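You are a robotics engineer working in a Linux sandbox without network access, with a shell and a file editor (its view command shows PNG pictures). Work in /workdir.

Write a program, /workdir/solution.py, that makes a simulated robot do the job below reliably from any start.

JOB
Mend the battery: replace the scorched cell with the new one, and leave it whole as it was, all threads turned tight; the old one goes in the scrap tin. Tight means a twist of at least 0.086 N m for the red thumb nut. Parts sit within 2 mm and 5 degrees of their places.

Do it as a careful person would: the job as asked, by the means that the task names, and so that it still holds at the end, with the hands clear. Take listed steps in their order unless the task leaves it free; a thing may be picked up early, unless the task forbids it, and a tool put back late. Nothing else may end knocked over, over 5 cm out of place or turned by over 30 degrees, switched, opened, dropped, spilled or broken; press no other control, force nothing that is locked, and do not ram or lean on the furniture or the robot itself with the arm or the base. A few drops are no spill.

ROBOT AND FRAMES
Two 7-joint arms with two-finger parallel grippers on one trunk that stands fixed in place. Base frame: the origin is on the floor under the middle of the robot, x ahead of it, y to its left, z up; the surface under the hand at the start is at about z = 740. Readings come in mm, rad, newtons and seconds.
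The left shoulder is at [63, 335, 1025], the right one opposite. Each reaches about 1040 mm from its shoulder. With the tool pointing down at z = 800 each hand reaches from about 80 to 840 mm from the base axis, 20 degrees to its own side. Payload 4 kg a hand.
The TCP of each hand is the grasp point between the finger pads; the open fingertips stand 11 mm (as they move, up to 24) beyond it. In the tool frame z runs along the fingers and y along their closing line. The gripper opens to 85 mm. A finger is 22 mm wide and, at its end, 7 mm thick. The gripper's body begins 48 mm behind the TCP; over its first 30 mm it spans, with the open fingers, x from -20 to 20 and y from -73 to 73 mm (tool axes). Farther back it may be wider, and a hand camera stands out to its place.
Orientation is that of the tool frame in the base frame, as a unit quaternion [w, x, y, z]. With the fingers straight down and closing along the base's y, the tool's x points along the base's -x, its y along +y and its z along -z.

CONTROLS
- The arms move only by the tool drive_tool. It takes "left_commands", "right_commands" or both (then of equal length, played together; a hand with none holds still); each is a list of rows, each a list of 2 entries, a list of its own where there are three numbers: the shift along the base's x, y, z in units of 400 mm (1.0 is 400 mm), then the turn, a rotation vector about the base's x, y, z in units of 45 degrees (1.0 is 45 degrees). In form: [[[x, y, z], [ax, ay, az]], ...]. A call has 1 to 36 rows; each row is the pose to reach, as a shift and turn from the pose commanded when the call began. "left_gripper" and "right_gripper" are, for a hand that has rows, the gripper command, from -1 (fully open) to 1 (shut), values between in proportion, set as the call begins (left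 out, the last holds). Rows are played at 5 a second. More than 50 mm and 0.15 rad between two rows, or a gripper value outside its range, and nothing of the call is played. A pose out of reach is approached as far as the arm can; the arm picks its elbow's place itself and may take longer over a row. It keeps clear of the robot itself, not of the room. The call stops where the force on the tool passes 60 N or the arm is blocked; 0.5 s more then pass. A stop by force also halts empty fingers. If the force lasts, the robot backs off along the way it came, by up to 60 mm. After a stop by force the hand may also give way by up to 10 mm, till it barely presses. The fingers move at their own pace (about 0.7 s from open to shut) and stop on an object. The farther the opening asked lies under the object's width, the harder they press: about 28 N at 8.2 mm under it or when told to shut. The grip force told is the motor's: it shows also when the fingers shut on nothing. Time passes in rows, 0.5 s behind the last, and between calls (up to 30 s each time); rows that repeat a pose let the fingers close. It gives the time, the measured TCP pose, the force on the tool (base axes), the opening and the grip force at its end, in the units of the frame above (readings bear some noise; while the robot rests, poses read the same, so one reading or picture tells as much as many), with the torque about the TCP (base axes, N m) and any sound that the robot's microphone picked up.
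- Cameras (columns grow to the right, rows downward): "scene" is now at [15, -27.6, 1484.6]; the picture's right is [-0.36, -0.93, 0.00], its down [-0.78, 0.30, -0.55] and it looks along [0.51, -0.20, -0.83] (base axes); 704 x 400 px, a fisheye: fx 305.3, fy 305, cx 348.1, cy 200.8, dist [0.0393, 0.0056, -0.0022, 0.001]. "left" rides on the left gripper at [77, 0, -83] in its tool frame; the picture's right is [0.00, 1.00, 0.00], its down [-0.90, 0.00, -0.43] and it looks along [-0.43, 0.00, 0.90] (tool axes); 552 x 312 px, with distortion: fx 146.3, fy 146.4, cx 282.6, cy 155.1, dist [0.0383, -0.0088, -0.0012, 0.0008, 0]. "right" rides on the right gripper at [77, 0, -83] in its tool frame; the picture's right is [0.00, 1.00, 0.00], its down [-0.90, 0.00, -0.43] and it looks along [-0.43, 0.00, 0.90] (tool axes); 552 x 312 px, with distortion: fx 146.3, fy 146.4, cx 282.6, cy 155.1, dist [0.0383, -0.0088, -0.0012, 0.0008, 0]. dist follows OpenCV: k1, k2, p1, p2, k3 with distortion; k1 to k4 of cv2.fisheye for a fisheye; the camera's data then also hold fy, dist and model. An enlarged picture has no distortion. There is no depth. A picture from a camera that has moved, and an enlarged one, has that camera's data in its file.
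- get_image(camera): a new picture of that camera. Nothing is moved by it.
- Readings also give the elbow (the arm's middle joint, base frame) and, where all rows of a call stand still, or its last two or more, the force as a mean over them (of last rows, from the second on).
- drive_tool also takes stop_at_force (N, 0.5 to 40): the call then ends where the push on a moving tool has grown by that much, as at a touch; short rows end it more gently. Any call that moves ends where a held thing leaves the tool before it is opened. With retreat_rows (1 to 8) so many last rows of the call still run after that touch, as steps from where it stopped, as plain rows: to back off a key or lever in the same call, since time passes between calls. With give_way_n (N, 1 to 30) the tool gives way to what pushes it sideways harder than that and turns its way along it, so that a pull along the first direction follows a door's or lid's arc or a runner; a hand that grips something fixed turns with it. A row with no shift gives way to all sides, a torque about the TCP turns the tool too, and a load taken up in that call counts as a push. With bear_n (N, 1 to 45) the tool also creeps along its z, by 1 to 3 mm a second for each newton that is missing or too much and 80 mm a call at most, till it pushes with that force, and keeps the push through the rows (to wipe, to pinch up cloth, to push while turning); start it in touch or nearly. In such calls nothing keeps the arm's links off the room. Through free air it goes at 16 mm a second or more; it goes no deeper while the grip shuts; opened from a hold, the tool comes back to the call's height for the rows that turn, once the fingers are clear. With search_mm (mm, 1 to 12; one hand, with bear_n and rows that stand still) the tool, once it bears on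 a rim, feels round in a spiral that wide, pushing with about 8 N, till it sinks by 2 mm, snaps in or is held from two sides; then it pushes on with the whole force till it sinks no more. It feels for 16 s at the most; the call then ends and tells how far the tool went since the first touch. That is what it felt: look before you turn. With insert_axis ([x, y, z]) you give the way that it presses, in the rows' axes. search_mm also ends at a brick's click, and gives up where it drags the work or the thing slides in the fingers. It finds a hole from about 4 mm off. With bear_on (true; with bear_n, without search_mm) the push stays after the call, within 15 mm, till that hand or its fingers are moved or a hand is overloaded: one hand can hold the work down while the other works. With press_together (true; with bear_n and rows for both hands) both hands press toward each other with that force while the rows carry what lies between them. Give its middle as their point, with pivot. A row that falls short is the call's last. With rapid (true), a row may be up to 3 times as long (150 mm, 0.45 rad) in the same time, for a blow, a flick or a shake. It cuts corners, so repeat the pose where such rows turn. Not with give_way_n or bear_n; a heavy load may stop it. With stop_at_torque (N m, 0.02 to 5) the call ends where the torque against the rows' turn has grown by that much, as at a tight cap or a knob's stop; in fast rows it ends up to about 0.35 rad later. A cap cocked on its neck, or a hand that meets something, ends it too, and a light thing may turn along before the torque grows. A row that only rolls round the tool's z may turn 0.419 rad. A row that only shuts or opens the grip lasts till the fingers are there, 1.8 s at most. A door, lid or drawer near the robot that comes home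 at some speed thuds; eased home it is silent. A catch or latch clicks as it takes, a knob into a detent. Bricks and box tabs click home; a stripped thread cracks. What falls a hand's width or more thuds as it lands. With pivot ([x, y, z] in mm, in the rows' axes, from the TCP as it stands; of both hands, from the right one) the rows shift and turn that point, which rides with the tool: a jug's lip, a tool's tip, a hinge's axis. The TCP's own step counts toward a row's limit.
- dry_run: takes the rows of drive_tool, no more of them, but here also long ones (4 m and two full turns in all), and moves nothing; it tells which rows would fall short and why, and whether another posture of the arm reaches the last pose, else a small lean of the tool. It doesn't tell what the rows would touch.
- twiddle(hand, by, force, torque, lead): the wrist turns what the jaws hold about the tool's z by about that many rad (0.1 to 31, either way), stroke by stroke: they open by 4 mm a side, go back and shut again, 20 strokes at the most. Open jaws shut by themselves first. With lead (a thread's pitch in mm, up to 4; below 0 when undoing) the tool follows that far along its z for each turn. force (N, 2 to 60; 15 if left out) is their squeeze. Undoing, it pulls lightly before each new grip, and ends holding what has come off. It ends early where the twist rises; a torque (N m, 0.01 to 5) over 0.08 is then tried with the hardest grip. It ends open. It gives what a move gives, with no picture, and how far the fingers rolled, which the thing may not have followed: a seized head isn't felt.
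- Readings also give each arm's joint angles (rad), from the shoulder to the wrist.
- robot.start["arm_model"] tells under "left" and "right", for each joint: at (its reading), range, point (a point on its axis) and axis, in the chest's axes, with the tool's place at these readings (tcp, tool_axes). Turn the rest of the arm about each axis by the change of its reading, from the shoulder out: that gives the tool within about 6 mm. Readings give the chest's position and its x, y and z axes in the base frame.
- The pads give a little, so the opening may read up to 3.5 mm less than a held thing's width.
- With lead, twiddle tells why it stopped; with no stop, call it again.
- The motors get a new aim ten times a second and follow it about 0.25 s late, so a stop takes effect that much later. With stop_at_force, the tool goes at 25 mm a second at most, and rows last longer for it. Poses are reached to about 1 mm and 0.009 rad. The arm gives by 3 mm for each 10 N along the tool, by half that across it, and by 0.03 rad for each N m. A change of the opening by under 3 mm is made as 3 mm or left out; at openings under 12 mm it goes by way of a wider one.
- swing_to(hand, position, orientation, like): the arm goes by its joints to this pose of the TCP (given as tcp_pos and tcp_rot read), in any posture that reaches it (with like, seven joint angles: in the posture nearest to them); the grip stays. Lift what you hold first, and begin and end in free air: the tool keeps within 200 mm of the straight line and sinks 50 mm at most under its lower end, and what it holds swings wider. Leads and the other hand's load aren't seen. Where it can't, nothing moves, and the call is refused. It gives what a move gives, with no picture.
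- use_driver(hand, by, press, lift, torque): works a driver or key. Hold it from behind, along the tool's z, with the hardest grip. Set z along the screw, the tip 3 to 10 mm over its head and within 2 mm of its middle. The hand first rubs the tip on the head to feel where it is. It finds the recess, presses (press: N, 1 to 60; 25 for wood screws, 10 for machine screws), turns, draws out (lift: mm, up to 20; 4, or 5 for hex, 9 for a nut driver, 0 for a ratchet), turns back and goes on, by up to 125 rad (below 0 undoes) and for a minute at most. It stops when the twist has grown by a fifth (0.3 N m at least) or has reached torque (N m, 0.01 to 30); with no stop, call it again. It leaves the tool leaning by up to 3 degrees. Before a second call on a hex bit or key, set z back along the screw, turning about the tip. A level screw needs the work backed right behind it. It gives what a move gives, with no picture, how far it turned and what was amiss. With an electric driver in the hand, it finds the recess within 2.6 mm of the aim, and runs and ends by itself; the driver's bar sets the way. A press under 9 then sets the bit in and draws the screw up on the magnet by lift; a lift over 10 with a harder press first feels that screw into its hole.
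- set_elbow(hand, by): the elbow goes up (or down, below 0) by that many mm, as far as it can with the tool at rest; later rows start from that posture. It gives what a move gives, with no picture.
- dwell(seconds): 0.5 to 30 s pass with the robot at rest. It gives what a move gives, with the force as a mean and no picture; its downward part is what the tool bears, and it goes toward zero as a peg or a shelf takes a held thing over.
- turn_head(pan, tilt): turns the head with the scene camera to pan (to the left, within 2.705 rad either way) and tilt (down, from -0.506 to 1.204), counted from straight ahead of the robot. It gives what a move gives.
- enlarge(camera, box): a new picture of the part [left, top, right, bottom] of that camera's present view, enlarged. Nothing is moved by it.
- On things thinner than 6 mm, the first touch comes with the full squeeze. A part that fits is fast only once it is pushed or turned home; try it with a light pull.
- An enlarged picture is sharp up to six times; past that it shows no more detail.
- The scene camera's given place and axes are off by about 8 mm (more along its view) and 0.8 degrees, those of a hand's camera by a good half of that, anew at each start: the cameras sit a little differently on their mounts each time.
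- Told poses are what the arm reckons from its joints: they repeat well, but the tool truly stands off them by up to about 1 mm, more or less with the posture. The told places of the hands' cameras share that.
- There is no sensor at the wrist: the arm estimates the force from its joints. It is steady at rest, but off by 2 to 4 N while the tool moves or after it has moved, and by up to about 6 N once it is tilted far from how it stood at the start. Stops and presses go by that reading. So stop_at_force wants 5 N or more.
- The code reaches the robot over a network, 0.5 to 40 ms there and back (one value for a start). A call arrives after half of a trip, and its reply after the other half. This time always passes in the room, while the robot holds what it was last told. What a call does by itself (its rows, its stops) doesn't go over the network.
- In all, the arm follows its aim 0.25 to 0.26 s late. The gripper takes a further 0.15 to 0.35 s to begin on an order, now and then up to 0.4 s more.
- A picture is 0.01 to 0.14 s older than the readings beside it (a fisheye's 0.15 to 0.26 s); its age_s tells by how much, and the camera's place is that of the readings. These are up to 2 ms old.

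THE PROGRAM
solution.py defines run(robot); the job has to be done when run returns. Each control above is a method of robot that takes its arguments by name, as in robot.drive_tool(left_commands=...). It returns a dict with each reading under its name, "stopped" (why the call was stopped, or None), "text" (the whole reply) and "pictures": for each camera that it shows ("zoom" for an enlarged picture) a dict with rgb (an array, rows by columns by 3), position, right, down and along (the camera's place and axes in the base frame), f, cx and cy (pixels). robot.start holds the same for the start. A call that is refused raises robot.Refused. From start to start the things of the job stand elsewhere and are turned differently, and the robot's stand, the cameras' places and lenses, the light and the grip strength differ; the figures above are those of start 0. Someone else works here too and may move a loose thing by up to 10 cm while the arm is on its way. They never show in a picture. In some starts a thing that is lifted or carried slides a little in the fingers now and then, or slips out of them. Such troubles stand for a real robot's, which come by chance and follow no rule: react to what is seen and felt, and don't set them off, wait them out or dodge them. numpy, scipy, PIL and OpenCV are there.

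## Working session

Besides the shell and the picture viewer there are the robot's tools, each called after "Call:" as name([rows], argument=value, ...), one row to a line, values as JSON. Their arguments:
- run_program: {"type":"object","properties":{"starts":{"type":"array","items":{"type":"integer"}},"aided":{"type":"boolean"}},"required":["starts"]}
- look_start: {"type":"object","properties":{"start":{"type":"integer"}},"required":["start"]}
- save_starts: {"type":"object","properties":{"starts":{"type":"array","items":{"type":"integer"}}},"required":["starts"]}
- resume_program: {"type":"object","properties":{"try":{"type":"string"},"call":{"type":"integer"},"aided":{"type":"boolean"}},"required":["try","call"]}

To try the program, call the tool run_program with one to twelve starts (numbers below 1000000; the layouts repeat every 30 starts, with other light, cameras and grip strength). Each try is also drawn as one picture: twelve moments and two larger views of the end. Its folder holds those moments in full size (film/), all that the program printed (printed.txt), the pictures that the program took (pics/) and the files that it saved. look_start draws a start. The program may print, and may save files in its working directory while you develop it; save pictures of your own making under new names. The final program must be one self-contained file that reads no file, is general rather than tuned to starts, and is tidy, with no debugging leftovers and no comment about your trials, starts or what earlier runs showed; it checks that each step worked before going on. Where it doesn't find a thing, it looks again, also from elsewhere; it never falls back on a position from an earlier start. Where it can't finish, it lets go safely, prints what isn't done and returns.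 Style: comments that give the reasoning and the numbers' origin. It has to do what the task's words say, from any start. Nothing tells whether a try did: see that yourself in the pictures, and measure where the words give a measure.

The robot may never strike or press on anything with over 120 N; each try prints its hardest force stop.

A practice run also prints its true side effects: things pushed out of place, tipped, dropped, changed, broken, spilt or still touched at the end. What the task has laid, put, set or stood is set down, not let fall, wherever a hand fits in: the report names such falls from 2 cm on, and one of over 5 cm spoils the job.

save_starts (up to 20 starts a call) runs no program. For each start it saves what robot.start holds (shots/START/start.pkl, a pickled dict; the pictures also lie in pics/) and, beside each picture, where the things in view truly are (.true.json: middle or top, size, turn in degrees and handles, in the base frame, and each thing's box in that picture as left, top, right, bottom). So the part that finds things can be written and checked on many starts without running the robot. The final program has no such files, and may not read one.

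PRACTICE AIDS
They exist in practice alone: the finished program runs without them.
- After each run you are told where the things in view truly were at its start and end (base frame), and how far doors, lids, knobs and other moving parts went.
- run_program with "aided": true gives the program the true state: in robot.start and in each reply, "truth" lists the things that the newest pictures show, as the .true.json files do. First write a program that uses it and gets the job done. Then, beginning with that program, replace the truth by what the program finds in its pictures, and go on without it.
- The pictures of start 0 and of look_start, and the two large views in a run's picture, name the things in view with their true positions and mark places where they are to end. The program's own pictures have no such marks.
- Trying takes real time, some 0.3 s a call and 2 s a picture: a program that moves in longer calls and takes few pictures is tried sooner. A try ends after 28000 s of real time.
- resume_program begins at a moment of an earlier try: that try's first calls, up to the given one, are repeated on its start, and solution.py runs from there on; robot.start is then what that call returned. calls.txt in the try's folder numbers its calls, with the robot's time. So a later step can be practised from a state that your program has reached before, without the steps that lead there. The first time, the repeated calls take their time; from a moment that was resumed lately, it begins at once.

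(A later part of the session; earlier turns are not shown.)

```bash
cd /workdir && cat src/a_head.py src/b_see.py
```

```text
"""Mend the battery: open the case, swap the scorched cell for the new one, close it tight.

The right hand does the work and its camera does all the seeing; the left hand holds the case
down while the old cell is pulled out. Lengths are in mm, angles in degrees unless said otherwise.
"""
from functools import partial
from itertools import product

import cv2
import numpy as np
from scipy.ndimage import binary_opening
from scipy.optimize import least_squares
from scipy.spatial.transform import Rotation

# Heights in the base frame, from the bench and the sizes of the parts.
TABLE_Z = 740.0
BOARD_Z = 750.0                 # the green kit board is 10 thick
PEG_Z = BOARD_Z + 6             # the wooden pegs on it
FEEDER_Z = TABLE_Z + 76         # the dark label feeder left of the board
CELL_Z = BOARD_Z + 15           # axis of a cell in its slot
BAR_Z = BOARD_Z + 25            # underside of the clamp bar on its posts
RIM_Z = BOARD_Z + 33            # rim of the case, underside of the lid
LID_TOP_Z = RIM_Z + 4
STUD_Z = BOARD_Z + 44           # tips of the two threaded studs
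SAFE_Z = FEEDER_Z + 40          # TCP height at which fingers and any held part pass over everything

STUDS = (-62.0, 62.0)           # along the case, from its middle
SLOTS = (-36.0, 0.0, 36.0)
CELL_LENGTH = 65.0
PITCH = 0.8                     # M5 thread
THREAD = 2200                   # degrees from a tight nut to a free one: 4.9 of thread
ATTEMPTS = 5                    # at each step
UP = np.array([0.0, 0.0, 1.0])


class Trouble(Exception):
    """A step did not work and could not be put right."""


# ---------------------------------------------------------------- geometry

def turned(vector):
    """Rotation matrix of a rotation vector in rad."""
    return Rotation.from_rotvec(vector).as_matrix()


def about(axis, degrees):
    return turned(np.radians(degrees) * np.asarray(axis, float))


def wrap(degrees, period=360):
    return (degrees + period / 2) % period - period / 2


class Pose:
    """A place and a set of axes (the columns), of a part or of the tool."""

    def __init__(self, at, axes):
        self.at = np.array(at, float)
        self.axes = np.array(axes, float)

    @staticmethod
    def flat(x, y, z, yaw):
        return Pose([x, y, z], about(UP, yaw))

    def __call__(self, points):
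        return np.asarray(points, float) @ self.axes.T + self.at

    def __mul__(self, other):
        return Pose(self(other.at), self.axes @ other.axes)

    def inverse(self):
        return Pose(-self.at @ self.axes, self.axes.T)

    def shifted(self, by):
        return Pose(self.at + by, self.axes)

    def raised(self, by):
        return self.shifted(by * UP)

    @property
    def yaw(self):
        """Heading of the y axis less 90 degrees: the tool and a flat part both read plainly."""
        return np.degrees(np.arctan2(-self.axes[0, 1], self.axes[1, 1]))

    @property
    def tilt(self):
        return np.degrees(np.arccos(min(1.0, abs(self.axes[2, 2]))))


HALF_TURN = Pose.flat(0, 0, 0, 180)


def apart(one, other):
    """Distance between two poses, seen from above."""
    return np.linalg.norm((one.at - other.at)[:2])


def hand_down(x, y, z, yaw):
    """Tool pointing straight down. At yaw 0 the camera is on the robot's side, at 90 on the right."""
    return Pose([x, y, z], about(UP, yaw) @ np.diag([-1.0, 1.0, -1.0]))


def box(xs, ys, zs):
    return np.array([[x, y, z] for x in xs for y in ys for z in zs], float)


def prism(length, width, height, corner=0.0):
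    """Points that span an upright body with rounded corners, its foot's middle at the origin."""
    angle = np.radians(np.arange(7.5, 360, 15))
    round_ = np.stack([np.cos(angle), np.sin(angle)], 1)
    ring = np.unique(np.sign(round_) * [length / 2 - corner, width / 2 - corner] + corner * round_, axis=0)
    return np.array([[x, y, z] for x, y in ring for z in (0.0, height)])


def tip_reach(opening):
    """How far the fingertips stand beyond the TCP: 11 when open, 24 when shut (links 57 long)."""
    return np.sqrt(57.15 ** 2 - (opening / 2 - 5) ** 2) - 32.1


def finger_blocks(opening, margin=0.0):
    """Convex blocks (tool frame) that cover each finger: its pad, then the links up to the body."""
    inner, tip, m = opening / 2, tip_reach(opening), margin
    blocks = []
    for side in (-1, 1):
        pad = box((-11 - m, 11 + m), (inner - m, inner + 7 + m), (tip + m, tip - 38))
        links = np.vstack([box((-11 - m, 11 + m), (inner - m, inner + 8 + m), (tip - 16,)),
                           box((-16 - m, 16 + m), (inner - m, inner + 26 + m), (tip - 46,)),
                           box((-20 - m, 20 + m), (inner - m, 66 + opening / 12 + m), (-52,))])
        blocks += [pad * [1, side, 1], links * [1, side, 1]]
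    return blocks


# ---------------------------------------------------------------- seeing

def colours(rgb):
    """Colour classes of pixels. Differences are taken per unit of brightness, so shade does not
    matter; each bound lies between what the parts and their surroundings give in any light."""
    r, g, b = rgb[..., 0], rgb[..., 1], rgb[..., 2]
    total = r + g + b + 30
    green = g - np.maximum(r, b) > 0.015 * total
    blue = (b - r > 0.05 * total) & (g > r) & ~green
    warm = r - g > 0.14 * total
    red = (r - g > 0.25 * total) & (g - b < 0.22 * (r - b))
    grey = ~(green | blue | warm)
    white = grey & (total > 330)
    return dict(green=green, blue=blue, warm=warm, red=red, grey=grey, white=white,
                cell=blue | red, burnt=warm | (grey & (total < 230)), labelled=warm | white)


class Part:
    """A part: the convex body that the camera sees, its colour class, and whether it is lighter
    (shade 1) or darker (-1) than other things of that class. `grip` is the height of the TCP over
    its origin, `width` its width between the fingers, `gap` how much wider they come down, and
    `room` the rectangles it needs to be parked."""

    def __init__(self, name, points, colour, shade=0, top=0.0, foot=0.0, grip=0.0, width=0.0, gap=13.0, room=()):
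        self.name, self.points, self.colour, self.shade = name, points, colour, shade
        self.top, self.foot, self.grip, self.width, self.gap, self.room = top, foot, grip, width, gap, room
        self.size = np.ptp(points, axis=0)
        self.middle = (points.max(0) + points.min(0)) / 2

    def hand(self, pose):
        """The tool's pose for the usual grip: x along the part's x, fingers closing along its y."""
        return pose * Pose([0, 0, self.grip], np.diag([1.0, -1.0, -1.0]))

    def grips(self):
        """Other ways to take it, as turns of the hand and shifts along it; a cell also by its ends."""
        shifts = (0, -6, 6, -14, 14, -22, 22)
        if self in CELLS:
            return [*product((0, 180), shifts), (90, 0), (-90, 0)]
        return [*product(range(-180, 180, 30) if self in NUTS else (0,), shifts if self is BAR else (0,))]

    def levelled(self, pose):
        """How a leaning part will hang once upright fingers have shut on it; the hand has no room to
        lean with it. On a leaning lid the fingertips, 14 from its middle, stay clear of the raised side."""
        if self in CELLS:       # only its axis can slope, and there the hand follows
            return pose
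        hold, higher = 0.7 * self.top, 14 * np.radians(pose.tilt) * (self is LID)
        return Pose.flat(*pose([0, 0, hold]) + (higher - hold) * UP, pose.yaw)


# Origins lie in the middle of the underside; a cell's is its centre, with x toward the red + end.
# The grip heights keep the fingertips (24.3 beyond the TCP) 1.5 to 3.7 over what the part rests on.
ROD = prism(18.4, 18.4, 63.5, 9.2)[:, [2, 0, 1]] - [31.75, 0, 0]        # a cell without its 1.5 long + pole
KNURL = prism(21.7, 21.7, 7.8, 10.85) + [0, 0, 4]       # the nut's disc stands on a 4 high collar
SHANK = np.vstack([prism(3.2, 3.2, 0, 1.6),             # what shines of a stud: its flat tip (the origin)
                   prism(5.1, 5.1, 3.8, 2.55) - [0, 0, 7.3]])       # and the thread down to the lid
BOARD = Part("board", prism(300, 360, 0), "green")
CASE = Part("case", prism(150, 84, 33), "labelled", top=44)      # orange, with a white label
STUD = Part("stud", SHANK, "grey", shade=1)
TIN = Part("scrap tin", prism(100, 60, 0, 8) + 22 * UP, "grey", shade=1, top=22)     # its rim: the walls mirror
LID = Part("lid", prism(150, 84, 4), "grey", shade=-1, top=28, grip=32, width=14, room=[(150, 84)])
BAR = Part("clamp bar", prism(138, 14, 8), "grey", shade=1, top=8, grip=26, width=14, room=[(138, 14), (24, 42)])
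NUTS = [Part(name, KNURL, "warm", top=12, grip=25.8, width=21.5, room=[(30, 48)])
        for name in ("left nut", "right nut")]
NEW_CELL, OLD_CELL = CELLS = [Part(name, ROD, colour, top=9, foot=-9, grip=19, width=18.3, gap=8.5, room=[(95, 42)])
                              for name, colour in (("new cell", "cell"), ("scorched cell", "burnt"))]


class View:
    """An undistorted picture of the hand camera, with the tool's pose at the time."""

    def __init__(self, picture, tool, opening, mount):
        self.rgb = cv2.GaussianBlur(picture["rgb"].astype(np.float32), (0, 0), 0.8)
        self.told = Pose(picture["position"], np.array([picture[k] for k in ("right", "down", "along")]).T)
        self.f, self.centre = picture["f"], np.array([picture["cx"], picture["cy"]])
        self.tool, self.opening = tool, opening
        self.hiding = []            # point sets of bodies that stand in front, such as a held part
        self.remount(mount)

    def remount(self, mount):
        """Correct the camera's told pose by its error on the mount (shift and turn, tool axes)."""
        axes = self.tool.axes
        self.camera = Pose(self.told.at + axes @ mount[:3], turned(axes @ mount[3:]) @ self.told.axes)

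    def project(self, points):
        seen = (points - self.camera.at) @ self.camera.axes
        return seen[..., :2] / np.maximum(seen[..., 2:], 1.0) * self.f + self.centre

    def depth(self, points):
        return (points - self.camera.at) @ self.camera.axes[:, 2]

    def open_part(self, margin):
        """Mask of the pixels that neither the gripper nor a held part covers."""
        mask = np.ones(self.rgb.shape[:2], np.float32)
        body = box((-40, 20 + margin), (-75, 75), (-70, -46 + margin))
        for block in [self.tool(b) for b in finger_blocks(self.opening, margin) + [body]] + self.hiding:
            cv2.fillConvexPoly(mask, cv2.convexHull(self.project(block).round().astype(np.int32)), 0)
        return mask

    def sample(self, image, pixels):
        pixels = pixels.astype(np.float32)
        return cv2.remap(image, pixels[..., 0], pixels[..., 1], cv2.INTER_LINEAR, borderValue=0)

    def along_top(self, cell, start, end):
        """Colours on a strip along the top of a cell, between two places on its axis."""
        strip = box(np.linspace(start, end, 12), (-4, -2, 0, 2, 4), (8,))
        return self.sample(self.rgb, self.project(cell(strip))[None])[0]

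    def red_end_first(self, cell):
        """The cell's pose, turned so that x points to its red cap, the last 10 of the + end."""
        back, front = (self.along_top(cell, end - 3, end + 3) for end in (-27.5, 27.5))
        redness = [np.median((rgb[:, 0] - rgb[:, 1]) / (rgb.sum(1) + 30)) for rgb in (back, front)]
        return cell if redness[1] > redness[0] else cell * HALF_TURN


def outline(view, points):
    """Points on the outline of a convex body, about 120 in all, with their outward directions."""
    pixels = view.project(points)
    order = cv2.convexHull(pixels.astype(np.float32), returnPoints=False)[:, 0]
    ahead = np.roll(order, -1)
    sides = pixels[ahead] - pixels[order]
    lengths = np.linalg.norm(sides, axis=1)
    ends = np.cumsum(lengths)
    way = (np.arange(120) + 0.5) / 120 * ends[-1]
    side = np.searchsorted(ends, way)
    back = ((ends[side] - way) / lengths[side])[:, None]
    on_body = points[ahead[side]] * (1 - back) + points[order[side]] * back
    normals = sides[side][:, ::-1] * [1, -1] / lengths[side][:, None]
    normals *= np.sign(np.sum(normals * (view.project(on_body) - pixels.mean(0)), axis=1))[:, None]
    return on_body, normals


def find_edges(view, part, pose, span, margin):
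    """Look across the part's expected outline, `span` to either side, for the steepest step from
    its colour to another. Gives the outline points that have one (part frame), their outward
    directions, the pixels found, and how many outline points were in plain view."""
    points, normals = outline(view, pose(part.points))
    pixels = view.project(points)
    half = int(np.clip(span * view.f / np.median(view.depth(points)), 2, 60)) + 3
    steps = np.arange(-half, half + 1)
    lines = pixels[:, None] + steps[None, :, None] * normals[:, None]
    rgb = view.sample(view.rgb, lines)
    free = view.sample(view.open_part(margin), lines) > 0.99
    inside = colours(rgb)[part.colour]
    light = np.log(rgb.sum(2) + 30)
    shaded = part.shade * (light[:, :-4] - light[:, 4:]) > 0.15       # the lid against the table in shadow
    stays = inside & np.roll(inside, -2, 1) if part in NUTS else inside     # their bright red bleeds outward
    leaves = inside[:, :-4] & (~stays[:, 4:] | shaded)
    slope = np.linalg.norm(rgb[:, 2:] - rgb[:, :-2], axis=2)[:, 1:-1]
    plain = free[:, :-4] & free[:, 4:]
    peak = (slope >= np.roll(slope, 1, 1)) & (slope >= np.roll(slope, -1, 1))
    score = (slope * (peak & plain & leaves))[:, 1:-1]
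    best = score.argmax(1) + 1
    row = np.arange(len(points))
    left, top, right = slope[row, best - 1], slope[row, best], slope[row, best + 1]
    offset = steps[best + 2] + (left - right) / np.minimum(2 * (left - 2 * top + right), -1e-6)
    visible = plain[:, half - 2]
    found = visible & (score.max(1) > 6)        # grain alone gives steps of 2 to 4 grey levels
    return (pose.inverse()(points[found]), normals[found],
            (pixels + offset[:, None] * normals)[found], visible.sum())


def misfit(view, pose, edges):
    """Distances in mm between the posed outline and the edges found."""
    local, normals, pixels, _ = edges
    points = pose(local)
    return np.sum((view.project(points) - pixels) * normals, axis=1) * view.depth(points) / view.f


def nudged(pose, step):
    return pose * Pose(step[:3], turned(np.radians(step[3:])))


# How far a pose may stray from its first guess: along and about the part's x, y, z (0: not at all).
FLAT = (30, 30, 0, 0, 0, 30)
LYING = (30, 30, 10, 0, 10, 30)
FALLEN = (30, 30, 10, 10, 10, 30)
SLID = (0, 1, 10, 0, 0, 0)
GRIPPED = (10, 1, 10, 0, 10, 1)     # flat pads leave it free to slide and swing between them


def matches(part, pose, view, play=0.0):
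    """The points of the part's outline (part frame) that lie on an edge, and how many are in view."""
    edges = find_edges(view, part, pose, 1.2 + play, 1.5)
    return edges[0][np.abs(misfit(view, pose, edges)) < 0.4 + play + 0.7 * view.depth(pose.at) / view.f], edges[3]


def agreement(part, pose, views, play=0.0):
    """The share of the part's visible outline that lies on an edge in the views."""
    found = [matches(part, pose, view, play) for view in views]
    return sum(len(hits) for hits, _ in found) / max(sum(count for _, count in found), 30 * len(views))


def is_there(part, pose, view):
    """Chance edges agree with an outline too. So the board must not show through the part, and an
    end of it has to be where the pose has it: its sides alone agree all along its length."""
    inner = view.project(pose(part.middle + (part.points - part.middle) * np.linspace(0.2, 0.8, 4)[:, None, None]))
    seen = view.sample(view.open_part(1.5), inner) > 0.99
    if np.sum(colours(view.sample(view.rgb, inner))["green"] & seen) > 0.1 * seen.sum():
        return False
    return part in NUTS or np.sum(np.abs(matches(part, pose, view)[0][:, 0]) > part.size[0] / 2 - 2.5) >= 4


def settle(part, guess, views, slack, span):
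    """Move a pose until the part's outline lies on the edges in the views, looking for them first
    within `span` and then ever closer. Gives the pose and its agreement."""
    slack = np.array(slack, float) * [1, 1, 1, 1, 1, part not in (STUD, *NUTS)]     # a round one shows no turn
    free = slack > 0
    step = np.zeros(6)
    for width in [span, span] + [w for w in (5.0, 2.5, 1.2) if w < span] + [1.2]:
        edges = [find_edges(v, part, nudged(guess, step), width, 1.5) for v in views]

        def residuals(values):
            step[free] = values
            pose = nudged(guess, step)
            # The guess weighs as much as one edge point that is good to 0.5 mm.
            return np.concatenate([misfit(v, pose, e) for v, e in zip(views, edges)]
                                  + [0.5 * values / slack[free]])

        step[free] = least_squares(residuals, step[free], loss="cauchy", f_scale=width / 4, max_nfev=12).x
    pose = nudged(guess, step)
    return pose, agreement(part, pose, views)


def best(fits):
    return max(fits, key=lambda found: found[1])


def fit(part, guess, views, slack, span):
    """A part's pose near a guess, and its agreement. A wide look may catch a stronger edge nearby,
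    such as the label's, so a poor fit is tried again with a narrower one."""
    found = settle(part, guess, views, slack, span)
    return best([found, fit(part, guess, views, slack, span / 2)]) if found[1] < 0.7 and span > 2.5 else found


def fit_fallen(part, guess, views):
    """A fallen part may lie on the board, the tin, the case or its studs, and the lid may lean
    on them; the fit is begun at each such height along the first line of sight."""
    sight = guess.at - views[0].camera.at
    starts = [Pose(guess.at + sight / sight[2] * (BOARD_Z + height - part.foot - guess.at[2]),
                   about(UP, guess.yaw) @ about([1, 0, 0], lean))
              for height in (0, 15, 30, 45) for lean in ((0, -25, 25) if part is LID else (0,))]
    return best(settle(part, start, views, LYING if part in CELLS else FALLEN, 14) for start in [guess] + starts)


def fit_mount(views, lid):
    """The camera's error on its mount, from views of the closed case taken with the hand turned,
    shifted and raised: only the true mount lets one lid and its two nuts explain them all."""
    def bodies(values):
        pose = nudged(lid, [values[6], values[7], 0, 0, 0, values[8]])
        return [(LID, pose)] + [(NUTS[i], pose * Pose.flat(*values[9 + 2 * i:11 + 2 * i] + [stud, 0], 4, 0))
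                                for i, stud in enumerate(STUDS)]

    def mount(values):
        return np.r_[values[:3], np.radians(values[3:6])]

    def errors(values):
        for view in views:
            view.remount(mount(values))
        return np.concatenate([misfit(view, pose, e) * (1 if part is LID else 0.5)
                               for view, found in zip(views, edges) for (part, pose), e in zip(bodies(values), found)])

    def residuals(values):
        # Cauchy's loss for the edges alone; the mount is told to be off by some 5 mm and 0.5 degrees.
        error, scale = errors(values), width / 4
        return np.r_[np.sign(error) * scale * np.sqrt(np.log1p((error / scale) ** 2)),
                     values * 0.5 / ([5] * 3 + [0.5] * 3 + [30] * 3 + [1] * 4)]

    values = np.zeros(13)
    for width in (14.0, 9.0, 5.0, 2.5, 1.2):
        edges = [[find_edges(v, part, pose, width, 1 + width / 2) for part, pose in bodies(values)] for v in views]
        values = least_squares(residuals, values, max_nfev=15).x
        error = np.median(np.abs(errors(values)))
    return mount(values), bodies(values)[0][1], error
```

```bash
cd /workdir && cat src/c_map.py src/d_arm.py
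```

```text
# ---------------------------------------------------------------- the bench from above

CELL_MM = 2.0       # grid of the maps; it spans all that the right hand reaches on its side
GRID = np.stack(np.meshgrid(np.arange(160, 820, CELL_MM), np.arange(-820, -140, CELL_MM), indexing="ij"), -1)


def from_above(views, z):
    """Colours on GRID at height z, each from the view that looks down on it most steeply,
    and the mask of what was seen at all."""
    points = np.dstack([GRID, np.full(GRID.shape[:2], z)])
    rgb = np.zeros(points.shape, np.float32)
    nearest = np.full(GRID.shape[:2], np.inf)
    for view in views:
        pixels = view.project(points)
        away = np.linalg.norm(GRID - view.camera.at[:2], axis=2)
        take = (view.sample(view.open_part(5), pixels) > 0.99) & (away < nearest)
        rgb[take], nearest[take] = view.sample(view.rgb, pixels)[take], away[take]
    return rgb, np.isfinite(nearest)


def greenness(rgb):
    return (rgb[..., 1] - np.maximum(rgb[..., 0], rgb[..., 2])) / (rgb.sum(-1) + 30)


def outside_by(points, pose, size):
    """Distance of points (x, y) from a rectangle of that size round the pose; 0 inside."""
    local = (points - pose.at[:2]) @ about(UP, pose.yaw)[:2, :2]
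    return np.linalg.norm(np.maximum(np.abs(local) - np.asarray(size[:2]) / 2, 0), axis=-1)


def stamp(size, yaw, reach):
    """The same distance on a small grid, for use as a filter kernel."""
    steps = CELL_MM * np.arange(-int(reach / CELL_MM), int(reach / CELL_MM) + 1)
    return outside_by(np.stack(np.meshgrid(steps, steps, indexing="ij"), -1), Pose.flat(0, 0, 0, yaw), size)


def hand_points(opening):
    """Points all over the fingers, the gripper's body and what is mounted on it (tool frame)."""
    blocks = finger_blocks(opening) + [box((-45, 45), (-45, 45), (-78, -200)),      # body
                                       box((-75, 104), (-22, 22), (-62, -115)),     # camera and its opposite
                                       box((0, 90), (-47, 47), (-130, -200))]       # wrist housing
    share = np.linspace(0, 1, 9)[:, None, None, None]
    return np.vstack([(b[:, None] * share + b[None] * (1 - share)).reshape(-1, 3) for b in blocks])


def headroom(heights, tool, opening):
    """How far the hand's lowest point stands over the height map; below 0 it would hit."""
    points = tool(hand_points(opening))
    index = np.round((points[:, :2] - GRID[0, 0]) / CELL_MM).astype(int)
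    index = np.clip(index, 0, np.array(heights.shape) - 1)
    return np.min(points[:, 2] - heights[index[:, 0], index[:, 1]])


class Bench:
    """What a survey shows: the green board, its bare patches, and where a part may be."""

    def __init__(self, views):
        self.views = views
        rgb, seen = from_above(views, BOARD_Z)
        green = colours(rgb)["green"] & seen
        _, labels, stats, _ = cv2.connectedComponentsWithStats(green.astype(np.uint8))
        green = np.isin(labels, 1 + np.flatnonzero(stats[1:, cv2.CC_STAT_AREA] > 600))
        if green.sum() * CELL_MM ** 2 < 0.3 * np.prod(BOARD.size[:2]):
            raise Trouble("the green board is not in view")
        (x, y), _, yaw = cv2.minAreaRect(GRID[green].astype(np.float32))
        self.board, _ = fit(BOARD, Pose.flat(x, y, BOARD_Z, wrap(yaw, 90)), views, FLAT, 12)
        self.beyond = outside_by(GRID, self.board, BOARD.size)
        # A peg is only three pixels wide and leaves them greenish, so bare means plainly green.
        self.bare = np.zeros_like(green)
        for view in views:
            hue = greenness(from_above([view], BOARD_Z)[0])
            self.bare |= hue > 0.45 * np.median(greenness(rgb)[green])
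        # Round the board, light grey is bare table. The feeder begins at the dark face on the left.
        rgb, seen = from_above(views, TABLE_Z)
        light = rgb.sum(2)
        self.table = np.median(light[seen & (self.beyond > 4) & (self.beyond < 30)])
        self.bare |= seen & (self.beyond > 0) & colours(rgb)["grey"] & (light > 0.6 * self.table)
        dark = seen & (self.past(GRID, 1, 1) > 6) & (light < 0.42 * self.table) & (GRID[..., 0] > x - 20)
        dark = cv2.morphologyEx(dark.astype(np.uint8), cv2.MORPH_OPEN, np.ones((9, 9)))
        self.feeder = np.maximum.accumulate(cv2.dilate(dark, np.ones((9, 3))), axis=1) > 0

    def past(self, points, axis, side):
        """How far points lie past one edge of the board: (0, 1) is the far one, (1, 1) the left."""
        return side * (points[..., :2] - self.board.at[:2]) @ self.board.axes[:2, axis] - BOARD.size[axis] / 2

    def on_board(self, pose):
        return outside_by(pose.at[:2], self.board, BOARD.size) == 0

    def heights(self, things, lying=None):
        """Height map with the known things on it. The wall is at least 40 right of the board. The
        leaflet leans back by 36 degrees from a foot at least 40 behind the board, and behind any
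        part that is there (`lying`: its points)."""
        foot = 40 if lying is None else max(40, self.past(lying, 0, 1).max() + 4)
        heights = TABLE_Z + np.maximum(self.past(GRID, 0, 1) - foot, 0) / np.tan(np.radians(36))
        heights[self.beyond < 1] = BOARD_Z
        heights[self.feeder] = np.maximum(heights[self.feeder], FEEDER_Z)
        heights[GRID[..., 1] < self.board(BOARD.points)[:, 1].min() - 40] = 2000
        for part, pose in things.items():
            under = outside_by(GRID, pose, part.size) < 2
            heights[under] = np.maximum(heights[under], pose.at[2] + part.top)
        return heights

    def search(self, part, z, taken):
        """Likely poses of a part whose origin is at height z, best first: its outline is to be
        filled with its colour and a band round it free of it."""
        rgb, seen = from_above(self.views, z + part.middle[2])
        classes = colours(rgb)
        match = classes["red" if part in NUTS else "white" if part is BAR else part.colour].astype(float)
        if part in (LID, TIN, BAR):     # all grey like the table; there the lid is darker, the others do not show
            on_table = 0.2 + 0.7 * (rgb.sum(2) < 0.6 * self.table) if part is LID else 0.5
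            match = np.where(self.beyond > 0, on_table, 1.0 if part is TIN else match) * ~classes["green"]
        match = np.where(seen, match, 0.3).astype(np.float32)
        yaws = [0] if part in NUTS else np.arange(-180, 0, 5)
        scores = []
        for yaw in yaws:
            away = stamp(part.size - 4, yaw, np.hypot(*part.size[:2]) / 2 + 14)
            body, band = away == 0, (away > 4) & (away < 12)
            scores.append(cv2.filter2D(match, -1, body / body.sum() - band / band.sum()))
        score, which = np.max(scores, 0), np.argmax(scores, 0)
        score[(score < 0.25) | (self.beyond > 110)] = 0
        score[self.past(GRID, 0, 1) > 30] *= 0.6        # the leaflet there has drawings of all the parts
        for other, pose in taken.items():
            score[outside_by(GRID, pose, other.size) < 4] = 0
        poses = []
        while score.max() > 0 and len(poses) < 4:
            spot = np.unravel_index(score.argmax(), score.shape)
            poses.append(Pose.flat(*GRID[spot], z, yaws[which[spot]]))
            score[outside_by(GRID, poses[-1], part.size) < 8] = 0
        return poses

    def free_spots(self, part, things, near):
        """For each way round, the best bare place on the board for a part, with its score: how
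        clear it is of the rest (up to 12), less a little for the way from `near`."""
        edge = (outside_by(GRID, self.board, BOARD.size - 12) > 0) & (self.beyond < 10)     # is no obstacle
        room = CELL_MM * cv2.distanceTransform((self.bare | edge).astype(np.uint8), cv2.DIST_L2, 5)
        inside = -np.max([self.past(GRID, axis, side) for axis in (0, 1) for side in (-1, 1)], 0)
        # The lid may overhang, with its middle 15 inside the edge at least.
        room = np.minimum(room, np.minimum(inside + 27, 9 + inside / 6) if part is LID else inside)
        for other, pose in things.items():
            # The case creeps while its nuts are turned, and the fingers need room beside a cell.
            # To come near these counts three times as much as to lie on pegs.
            room = np.minimum(room, 3 * (outside_by(GRID, pose, other.size) - {CASE: 12, NEW_CELL: 16}.get(other, 5)))
        room = np.minimum(room, 12).astype(np.float32)
        spots = []
        for yaw in near.yaw + np.arange(-90, 90, 15):
            body = np.any([stamp(size, yaw, 88) == 0 for size in part.room], 0)
            score = cv2.erode(room, body.astype(np.uint8)) - 0.02 * np.linalg.norm(GRID - near.at[:2], axis=2)
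            spot = np.unravel_index(score.argmax(), score.shape)
            spots += [(score[spot], Pose.flat(*GRID[spot], BOARD_Z - part.foot, yaw + flip)) for flip in (0, 180)]
        return spots

# ---------------------------------------------------------------- moving and looking

SHOULDERS = dict(left=np.array([63, 335, 1025]), right=np.array([63, -335, 1025]))


def bearing(pose):
    """Heading of a place from the right shoulder."""
    x, y, _ = pose.at - SHOULDERS["right"]
    return np.degrees(np.arctan2(y, x))


def spare_reach(side, tool):
    """The wrist is 310 behind the TCP, and stays between 245 and 730 from the shoulder."""
    away = np.linalg.norm(tool([0, 0, -310]) - SHOULDERS[side])
    return min(730 - away, away - 245)


def wind(tool):
    """How far the right wrist is wound from the middle of its range (about 175 either way)."""
    return wrap(tool.yaw - bearing(tool) - 154)


def wound(pose, z, degrees):
    """The tool straight down over a place, with the wrist wound that far."""
    return hand_down(*pose.at[:2], z, bearing(pose) + 154 + degrees)


class Arm:
    """One arm: its latest readings, and moves to poses in the base frame."""

    def __init__(self, robot, side):
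        self.robot, self.side = robot, side
        self.holds = None           # width of what is carried
        self.note(robot.start)

    def note(self, reply):
        def reading(name):
            return reply[self.side + "_" + name]

        self.pose = Pose(reading("tcp_pos"), Rotation.from_quat(np.roll(reading("tcp_rot"), -1)).as_matrix())
        self.opening, self.joints, self.elbow = reading("grip_width"), reading("joint angles"), reading("elbow")
        self.force, self.stopped = np.linalg.norm(reading("wrist_force")), reply.get("stopped") or ""
        if self.holds and self.opening < self.holds - 5:
            self.holds = None
            raise Trouble("it slipped out of the fingers")

    def call(self, control, **arguments):
        self.note(getattr(self.robot, control)(hand=self.side, **arguments))

    def play(self, rows, opening=None, **options):
        """Rows of (shift, rotation vector in rad). The last is repeated, for the arm to settle."""
        options[self.side + "_commands"] = [[(shift / 400).tolist(), (turn / (np.pi / 4)).tolist()]
                                            for shift, turn in rows + rows[-1:]]
        if opening is not None:
            options[self.side + "_gripper"] = float(np.clip(1 - 2 * opening / 85, -1, 1))
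        self.note(self.robot.drive_tool(**options))

    def fingers(self, opening):
        self.holds = None
        self.play([(np.zeros(3), np.zeros(3))], opening)

    def roll(self, degrees, rise=0.0):
        """Turn about the vertical. Faster than 0.2 rad a row, the arm would swing its elbow."""
        shares = np.linspace(0, 1, int(abs(np.radians(degrees)) / 0.2) + 2)[1:]
        self.play([(share * rise * UP, share * np.radians(degrees) * UP) for share in shares])

    def turn_to(self, goal):
        """The turn about the vertical that leads to a pose; the right wrist goes the way it can."""
        if self.side == "left":
            return wrap(goal.yaw - self.pose.yaw)
        joint = np.degrees(self.joints[6])
        now = joint + wrap(wind(self.pose) - joint)
        return wind(goal) - now + bearing(goal) - bearing(self.pose)

    def way(self, goal, stride=35.0):
        """Poses on the straight way to a goal, at most `stride` and 0.14 rad apart."""
        shift, turn = goal.at - self.pose.at, self.turn_to(goal)
        lean = Rotation.from_matrix(about(UP, -turn) @ goal.axes @ self.pose.axes.T).as_rotvec()
        count = int(max(np.linalg.norm(shift) / stride, (abs(np.radians(turn)) + np.linalg.norm(lean)) / 0.14)) + 1
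        return [Pose(self.pose.at + share * shift, about(UP, share * turn) @ turned(share * lean) @ self.pose.axes)
                for share in np.linspace(0, 1, count + 1)[1:]]

    def move(self, goal, opening=None, stride=35.0, **options):
        """Go straight to a pose, in calls of 21 rows, which keeps each call's turn under a half."""
        start, poses = self.pose, self.way(goal, stride)
        while poses:
            batch, poses = poses[:21], poses[21:]
            self.play([(pose.at - start.at, Rotation.from_matrix(pose.axes @ start.axes.T).as_rotvec())
                       for pose in batch], opening, **options)
            start = batch[-1]
            if self.stopped:
                return

    def swing(self, goal, like):
        """Go by the joints, which may change the arm's posture."""
        self.call("swing_to", position=goal.at.tolist(), like=list(like),
                  orientation=np.roll(Rotation.from_matrix(goal.axes).as_quat(), 1).tolist())

    def go(self, goal, opening=None):
        """A move through free air, which has to arrive. If it is held up, the hand goes back."""
        start = self.pose
        for _ in range(2):
            self.move(goal, opening)
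            if np.linalg.norm(goal.at - self.pose.at) < 5 and abs(wrap(goal.yaw - self.pose.yaw)) < 5:
                return
            if self.stopped or self.force > 12:     # twice what the estimate may be off
                break
        reason = self.stopped or "it is held up or out of reach"
        self.move(start)
        raise Trouble(f"the {self.side} hand did not arrive: {reason}")

    def feel(self, goal, stride=2.0, guard=9.0, way=-UP):
        """A slow move that ends at a touch; True if nothing was in the way. The force is only
        estimated, so a stop counts when the next try gets no farther."""
        for _ in range(6):
            before = self.pose.at
            self.move(goal, stride=stride, stop_at_force=guard)
            short = (goal.at - self.pose.at) @ way
            if not self.stopped:
                if short > 2:       # the arm is soft and gave before the force was reached: unload it
                    self.move(self.pose.shifted(-short * way))
                return short <= 2
            if np.linalg.norm(self.pose.at - before) < 1:
                break
        return False


class Eye:
    """The right hand's camera."""

    def __init__(self, robot, arm):
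        self.robot, self.arm = robot, arm
        self.mount = np.zeros(6)
        self.lens = View(robot.get_image(camera="right")["pictures"]["right"], arm.pose, arm.opening, self.mount)
        self.in_tool = arm.pose.inverse() * self.lens.told

    def look(self, points=None, margin=0.0):
        """An enlarged picture of some points and a margin round them, or of all there is to see."""
        size = np.array(self.lens.rgb.shape[1::-1])
        low, high = np.zeros(2), size
        if points is not None:
            self.lens.camera = self.arm.pose * self.in_tool
            pixels = self.lens.project(points)
            pad = 6 + margin * self.lens.f / np.median(self.lens.depth(points))
            low = np.clip(pixels.min(0) - pad, 0, size - 52)        # 52 rows are enlarged six times
            high = np.clip(pixels.max(0) + pad, low + 52, size)
        picture = self.robot.enlarge(camera="right", box=[int(edge) for edge in (*low, *high)])["pictures"]["zoom"]
        return View(picture, self.arm.pose, self.arm.opening, self.mount)
```

```bash
cd /workdir && cat src/e_job.py
```

```text
# ---------------------------------------------------------------- handling parts

LEFT_REST = hand_down(375, 100, 1060, 0)        # clear of the right hand's camera and elbow


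class Hands:
    """Finding, picking up and putting down the parts, and what is known of where they are."""

    def __init__(self, robot):
        self.right, self.left = Arm(robot, "right"), Arm(robot, "left")
        self.eye = Eye(robot, self.right)
        self.bench = None
        self.things = {}                    # poses of the case and of all that lies about
        self.fitted = {LID, BAR, OLD_CELL, *NUTS}       # what is in its place in the battery
        self.astray = set()                 # parts that have slipped out and fallen somewhere
        self.slot = None                    # pose of the scorched cell in the case
        self.undone = dict.fromkeys(NUTS, 0)            # how far each nut is turned from tight
        self.held = self.grasp = None       # the part in the right hand, and its pose in the tool frame
        self.close_views = []               # the pictures of the latest close look
        self.failed = []                    # the tool's poses in grips that have just failed
        self.surveys = 0
        self.attempt = 0                    # at the present step; later attempts try other ways

    def seat(self, part):
        """Where a part belongs in the battery."""
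        case = self.things[CASE]
        if part in CELLS:
            return case * self.slot
        if part in NUTS:
            height = LID_TOP_Z - BOARD_Z + PITCH * np.clip(self.undone[part], 0, THREAD) / 360
            return case * Pose.flat(STUDS[NUTS.index(part)], 0, height, 0)
        return case.raised((RIM_Z if part is LID else BAR_Z) - BOARD_Z)

    def over_case(self, pose):
        return outside_by(pose.at[:2], self.things[CASE], CASE.size) == 0

    def forget(self, part):
        """A part is no longer where it was."""
        self.things.pop(part, None)
        self.fitted.discard(part)
        self.astray.discard(part)

    def lose(self, part):
        self.forget(part)
        self.astray.add(part)

    def others(self, *parts):
        return {part: pose for part, pose in self.things.items() if part not in parts}

    # ------------------------------------------------ getting about

    def rise(self):
        if self.right.pose.at[2] < SAFE_Z - 3:
            self.right.go(self.right.pose.raised(SAFE_Z - self.right.pose.at[2]))

    def travel(self, goal, opening=None):
        """To a pose at the safe height or above; by the board's middle if the wall is in the way.
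        The map has wall and leaflet as near as they can be, so past that the hand feels its way."""
        arm = self.right
        goal = goal.raised(max(SAFE_Z - goal.at[2], 0))
        self.rise()
        if self.bench:
            heights, width = self.bench.heights({}), opening or arm.opening
            if min(headroom(heights, pose, width) for pose in arm.way(goal)) < 0:
                middle = Pose([*self.bench.board.at[:2], goal.at[2]], goal.axes)
                arm.go(Pose(middle.at, arm.pose.axes), opening)
                arm.go(middle)
                way = (goal.at - middle.at) / max(apart(goal, middle), 1)
                if headroom(heights, goal, width) < 0 and not arm.feel(goal, stride=12, way=way):
                    arm.go(middle)
                    raise Trouble("there is no room for the hand")
        arm.go(goal, opening)
        self.mind_elbow()

    def mind_elbow(self):
        """Rolling the wrist tips the elbow sideways, where the wall is; at its highest it is over the arm."""
        across = about(UP, -bearing(self.right.pose)) @ (self.right.elbow - SHOULDERS["right"])
        if abs(across[1]) > 130:
            self.right.call("set_elbow", by=200)

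    # ------------------------------------------------ finding things

    def look(self, points=None, margin=0.0):
        view = self.eye.look(points, margin)
        if self.held:
            grown = (self.held.points - self.held.middle) * (1 + 6 / self.held.size) + self.held.middle
            view.hiding = [(self.right.pose * self.grasp)(grown)]
        return view

    def survey(self):
        """Two pictures of the whole bench, each time from slightly other places. With a part in the
        hand they are taken low, and from the sides, since the part hides what is under it."""
        x, y = self.bench.board.at[:2] if self.bench else (470, -450)
        x += (0, -40, 40)[self.surveys % 3]
        self.surveys += 1
        views = []
        for shift in (150, 60, -40) if self.held else (100, -40):
            self.travel(hand_down(x, y + shift, 900 if self.held else 1020, 90), None if self.held else 85)
            views.append(self.look())
        self.bench = Bench(views)

    def viewpoint(self, part, pose, opening):
        """From where a part is looked at: from over it, but from beside it when the lid is carried,
        and turned or from nearer the board's middle where the hand has no room or does not reach."""
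        wish = part.hand(pose) if not self.held else Pose(pose.at, self.right.pose.axes)
        if self.held is LID:
            wish = LID.hand(pose).shifted(-110 * pose.axes[:, 1])
        heights = self.bench.heights({})
        for place in np.linspace(wish.at[:2], self.bench.board.at[:2], 9):
            tools = [hand_down(*place, SAFE_Z, wish.yaw + turn) for turn in sorted(range(-180, 180, 15), key=abs)]
            tool = max((tool for tool in tools if abs(wind(tool)) < 150),
                       key=lambda tool: min(headroom(heights, tool, opening), 0))
            if headroom(heights, tool, opening) >= 0 and spare_reach("right", tool) > 10:
                break
        return tool

    def inspect(self, part, guess):
        """A part's pose from close by, or None if it is not near the guess."""
        opening = self.right.opening if self.held else 85 if part in (LID, CASE) else 40
        fallen = part in self.astray
        # A leaning lid fits wrong tilts half well, and so does the bar any straight edge.
        enough = 0.6 if part is BAR or fallen and part is LID else 0.35
        for _ in range(3):
            tool = self.viewpoint(part, guess, opening)
            self.travel(tool, None if self.held else opening)
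            views = [self.look(guess(part.points), 35 if fallen else 15)]
            pose, quality = fit(part, guess, views, FLAT, 12)
            if fallen or quality > 0.15 and (part in CELLS or not self.bench.on_board(pose)):
                # A cell may lie on pegs, and what shows off the board may be on the table or be
                # a drawing on the leaflet: a second picture gives the height.
                sides = [tool.shifted(by * pose.axes[:, 1] * [1, 1, 0]) for by in (-70, 70)]
                self.travel(min(sides, key=lambda to: (spare_reach("right", to) < 0, apart(to, self.bench.board))))
                views.append(self.look(pose(part.points), 35 if fallen else 20))
                pose, quality = fit_fallen(part, pose, views) if fallen else fit(part, pose, views, LYING, 8)
            if quality < 0.25 or not self.bench.on_board(pose) and pose.at[2] + part.foot > BOARD_Z + 8:
                return None
            if part in CELLS:
                pose = views[0].red_end_first(pose) * Pose.flat(0.75, 0, 0, 0)      # half its pole
            if quality > enough and is_there(part, pose, views[0]) and apart(pose, guess) < 12:
                self.close_views = views
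                return pose
            guess = pose
        return None

    def built_in(self, part, pose):
        """Whether what was taken for a loose part is its like in the battery: a nut or a good cell."""
        likes = [self.seat(nut) for nut in self.fitted & set(NUTS)] if part in NUTS else []
        if part in CELLS and self.slot:
            likes = [self.things[CASE] * Pose.flat(along, 0, CELL_Z - BOARD_Z, 0)
                     for along in SLOTS if abs(along - self.slot.at[0]) > 1]
        return any(np.linalg.norm(pose.at - like.at) < 10 for like in likes)

    def find(self, part):
        """Look at a part where it was; if it is not there, search the bench, and for a fallen part
        the top of the case too. The closed case is found by its lid."""
        seen, lift = (LID, RIM_Z - BOARD_Z) if part is CASE and LID in self.fitted else (part, 0)
        before, level = self.things.get(part), BOARD_Z - part.foot + lift
        guesses = [before.raised(lift)] if before else self.bench.search(seen, level, self.things)
        for attempt in range(4):
            for guess in guesses:
                if before and part not in CELLS and abs(wrap(guess.yaw - before.yaw)) > 90:
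                    guess = guess * HALF_TURN           # keep it the same way round
                pose = self.inspect(seen, guess)
                if pose and not self.built_in(part, pose):
                    self.things[part] = pose.raised(-lift)
                    return self.things[part]
            if attempt < 3:
                self.survey()
                guesses = self.bench.search(seen, level, {} if attempt else self.others(part))
                if part in self.astray:
                    guesses += filter(self.over_case, self.bench.search(part, RIM_Z + 4 - part.foot, {}))
        raise Trouble(f"the {part.name} was not found")

    def check_grasp(self):
        """See whether a held nut or the lid has slid down the fingers, or the lid has swung. The
        bar and the cells show too little of their depth, and have no more than 6 to slide."""
        part, guess = self.held, self.right.pose * self.grasp
        if part in (LID, *NUTS):
            view = self.eye.look(guess(part.points), 14)
            pose, quality = fit(part, guess, [view], GRIPPED if part is LID else SLID, 8)
            grasp = self.right.pose.inverse() * pose
            if quality > 0.55 and abs(grasp.at[1]) < 2.5:       # it can only be midway between the pads
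                self.grasp = grasp

    # ------------------------------------------------ picking up and putting down

    def grip(self, part, pose, width, askew=0.0):
        """Shut the fingers on a part. One that leans is wider between them, by up to `askew`."""
        self.right.fingers(0)
        if not -3 < self.right.opening - width < 3 + askew:
            self.right.fingers(width + 8 + askew)
            raise Trouble(f"the fingers did not close on the {part.name}")
        self.right.holds = width
        if part in NUTS:                # being round, it may count as turned like the hand
            pose = Pose.flat(*pose.at, self.right.pose.yaw + 180)
        self.held, self.grasp = part, self.right.pose.inverse() * pose
        self.grasp.at[1] = 0.0          # the fingers centre it

    def reach_down(self, tool, opening):
        self.travel(tool, opening)
        if not (self.right.feel(tool.raised(10), stride=10) and self.right.feel(tool)):
            if self.right.pose.at[2] > tool.at[2] + 3:
                raise Trouble("something is in the fingers' way")

    def pick(self, part, pose, tool, width):
        askew = 0 if part in CELLS else 16 * np.radians(pose.tilt)
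        self.reach_down(tool, width + askew / 2 + part.gap)
        if part in self.things and self.attempt < 2:        # a loose part may have been moved since it was found
            view = self.look(pose(part.points), 10)
            seen, quality = fit(part, pose, [view], FLAT, 4)
            enough = 0.15 if part in NUTS else 0.3          # a nut may be half hidden by the case
            if quality < enough or apart(seen, pose) > 5 or width == part.width and not is_there(part, seen, view):
                raise Trouble(f"the {part.name} is no longer where it was seen")
        self.grip(part, part.levelled(pose), width, askew)
        self.forget(part)
        self.right.move(self.right.pose.raised(24), stride=2.5)     # slowly off studs and out of clips

    def lower(self, goal, approach, guard=9.0):
        """Bring the held part down on a pose, till it bears; gives how much too high it then is.
        The last steps above `approach` are each aimed anew, which takes up the joints' play."""
        tool = goal * self.grasp.inverse()
        self.travel(tool)
        for height, stride in ((approach + 6, 10), (approach + 3, 2), (approach, 2)):
            if not self.right.feel(tool.raised(height), stride):
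                break
        else:
            self.right.feel(tool.raised(-3 - 0.7 * guard), guard=guard)     # the arm gives 0.5 per N
        if self.right.pose.at[2] > tool.at[2] + 2.5:
            self.check_grasp()
        return (self.right.pose * self.grasp).at[2] - goal.at[2]

    def let_go(self):
        self.right.fingers(self.right.opening + 8.5)
        self.held = self.grasp = None

    def parking(self, part, grasp=None):
        """A free place for a part, where the hand can put it down and take it again. Room is kept
        for the lid and the bar while the nuts come off."""
        things, case = self.others(part), self.things[CASE]
        for other in (LID, BAR, part) if part in NUTS and LID in self.fitted else (part,):
            heights = self.bench.heights(things)

            def worth(spot):
                score, pose = spot
                for tool in [other.hand(pose)] + ([pose * grasp.inverse()] if grasp and other is part else []):
                    score -= 0.01 * abs(wind(tool) + 50) + 50 * (abs(wind(tool)) > 140)
                    room = headroom(heights, tool, other.width + other.gap)
                    score += 5 * min(room, spare_reach("right", tool) - 10, 0)
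                return score

            things[other] = max(self.bench.free_spots(other, things, case), key=worth)[1]
        return things[part]

    def put_down(self, place):
        """Set the held part down. A slide in the fingers or a peg makes it touch up to 7 early (13 for a
        cell held by its ends); if it is more, something has come to lie there, and another place is taken."""
        part, slide = self.held, 13 if self.right.holds == CELL_LENGTH else 7
        for _ in range(ATTEMPTS - 1 - self.attempt):        # in the end it is set down on whatever is there
            if self.lower(place, approach=6) < slide:
                break
            self.survey()
            for other in (TIN, NEW_CELL):
                if other in self.others(part):
                    self.find(other)
            place = self.parking(part, self.grasp)
        else:
            self.lower(place, approach=6)
        pose = self.right.pose * self.grasp
        self.things[part] = Pose.flat(*pose.at[:2], place.at[2], pose.yaw)
        self.let_go()
        self.rise()

    def clutter(self, part, pose):
        """The height map round a part that has just been found, with the pegs that showed beside it."""
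        things = self.others(part, CASE) if self.over_case(pose) else self.others(part)
        heights = self.bench.heights(things, pose(part.points))
        rgb, seen = from_above(self.close_views[:1], PEG_Z)
        pegs = seen & colours(rgb)["grey"] & (outside_by(GRID, self.bench.board, BOARD.size - 8) == 0)
        # The part's own edge blurs into a thin grey line.
        pegs = binary_opening(pegs & (outside_by(GRID, pose, part.size) > 0), np.ones((2, 2)))
        return np.where(pegs, np.maximum(heights, PEG_Z), heights)

    def pick_up(self, part):
        """Take a part from wherever it lies, by the grip that has most room and is nearest the usual one."""
        pose = self.find(part)
        heights, grips = self.clutter(part, pose), []
        level = Pose.flat(*pose.at, self.right.pose.yaw + 180) if part in NUTS else part.levelled(pose)
        for turn, shift in part.grips():
            width = CELL_LENGTH if part in CELLS and turn % 180 else part.width
            tool = part.hand(level * Pose.flat(shift, 0, tip_reach(width) - tip_reach(part.width), turn))
            # Up to 3 higher, the fingertips still reach 2 below a cell's axis, and 3 down the bar.
            lack = max(0.5 - min(headroom(heights, tool, opening) for opening in (width, width + part.gap + 1.5)), 0)
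            cost = min(lack, 3) + 10 * np.log1p(max(lack - 3, 0)) + 20 * (abs(wind(tool)) > 160)
            cost += (abs(turn) / 90 if part in NUTS else 2 * (turn != 0)) + 2 * (abs(shift) > 6) + 0.02 * abs(shift)
            cost += 8 * sum(apart(tool, old) < 4 and abs(wrap(tool.yaw - old.yaw, 180)) < 40 for old in self.failed)
            grips.append((cost, len(grips), tool.raised(min(lack, 3)), width))
        tool, width = min(grips)[2:]
        self.failed.append(tool)
        self.pick(part, pose, tool, width)
        self.failed.clear()
```

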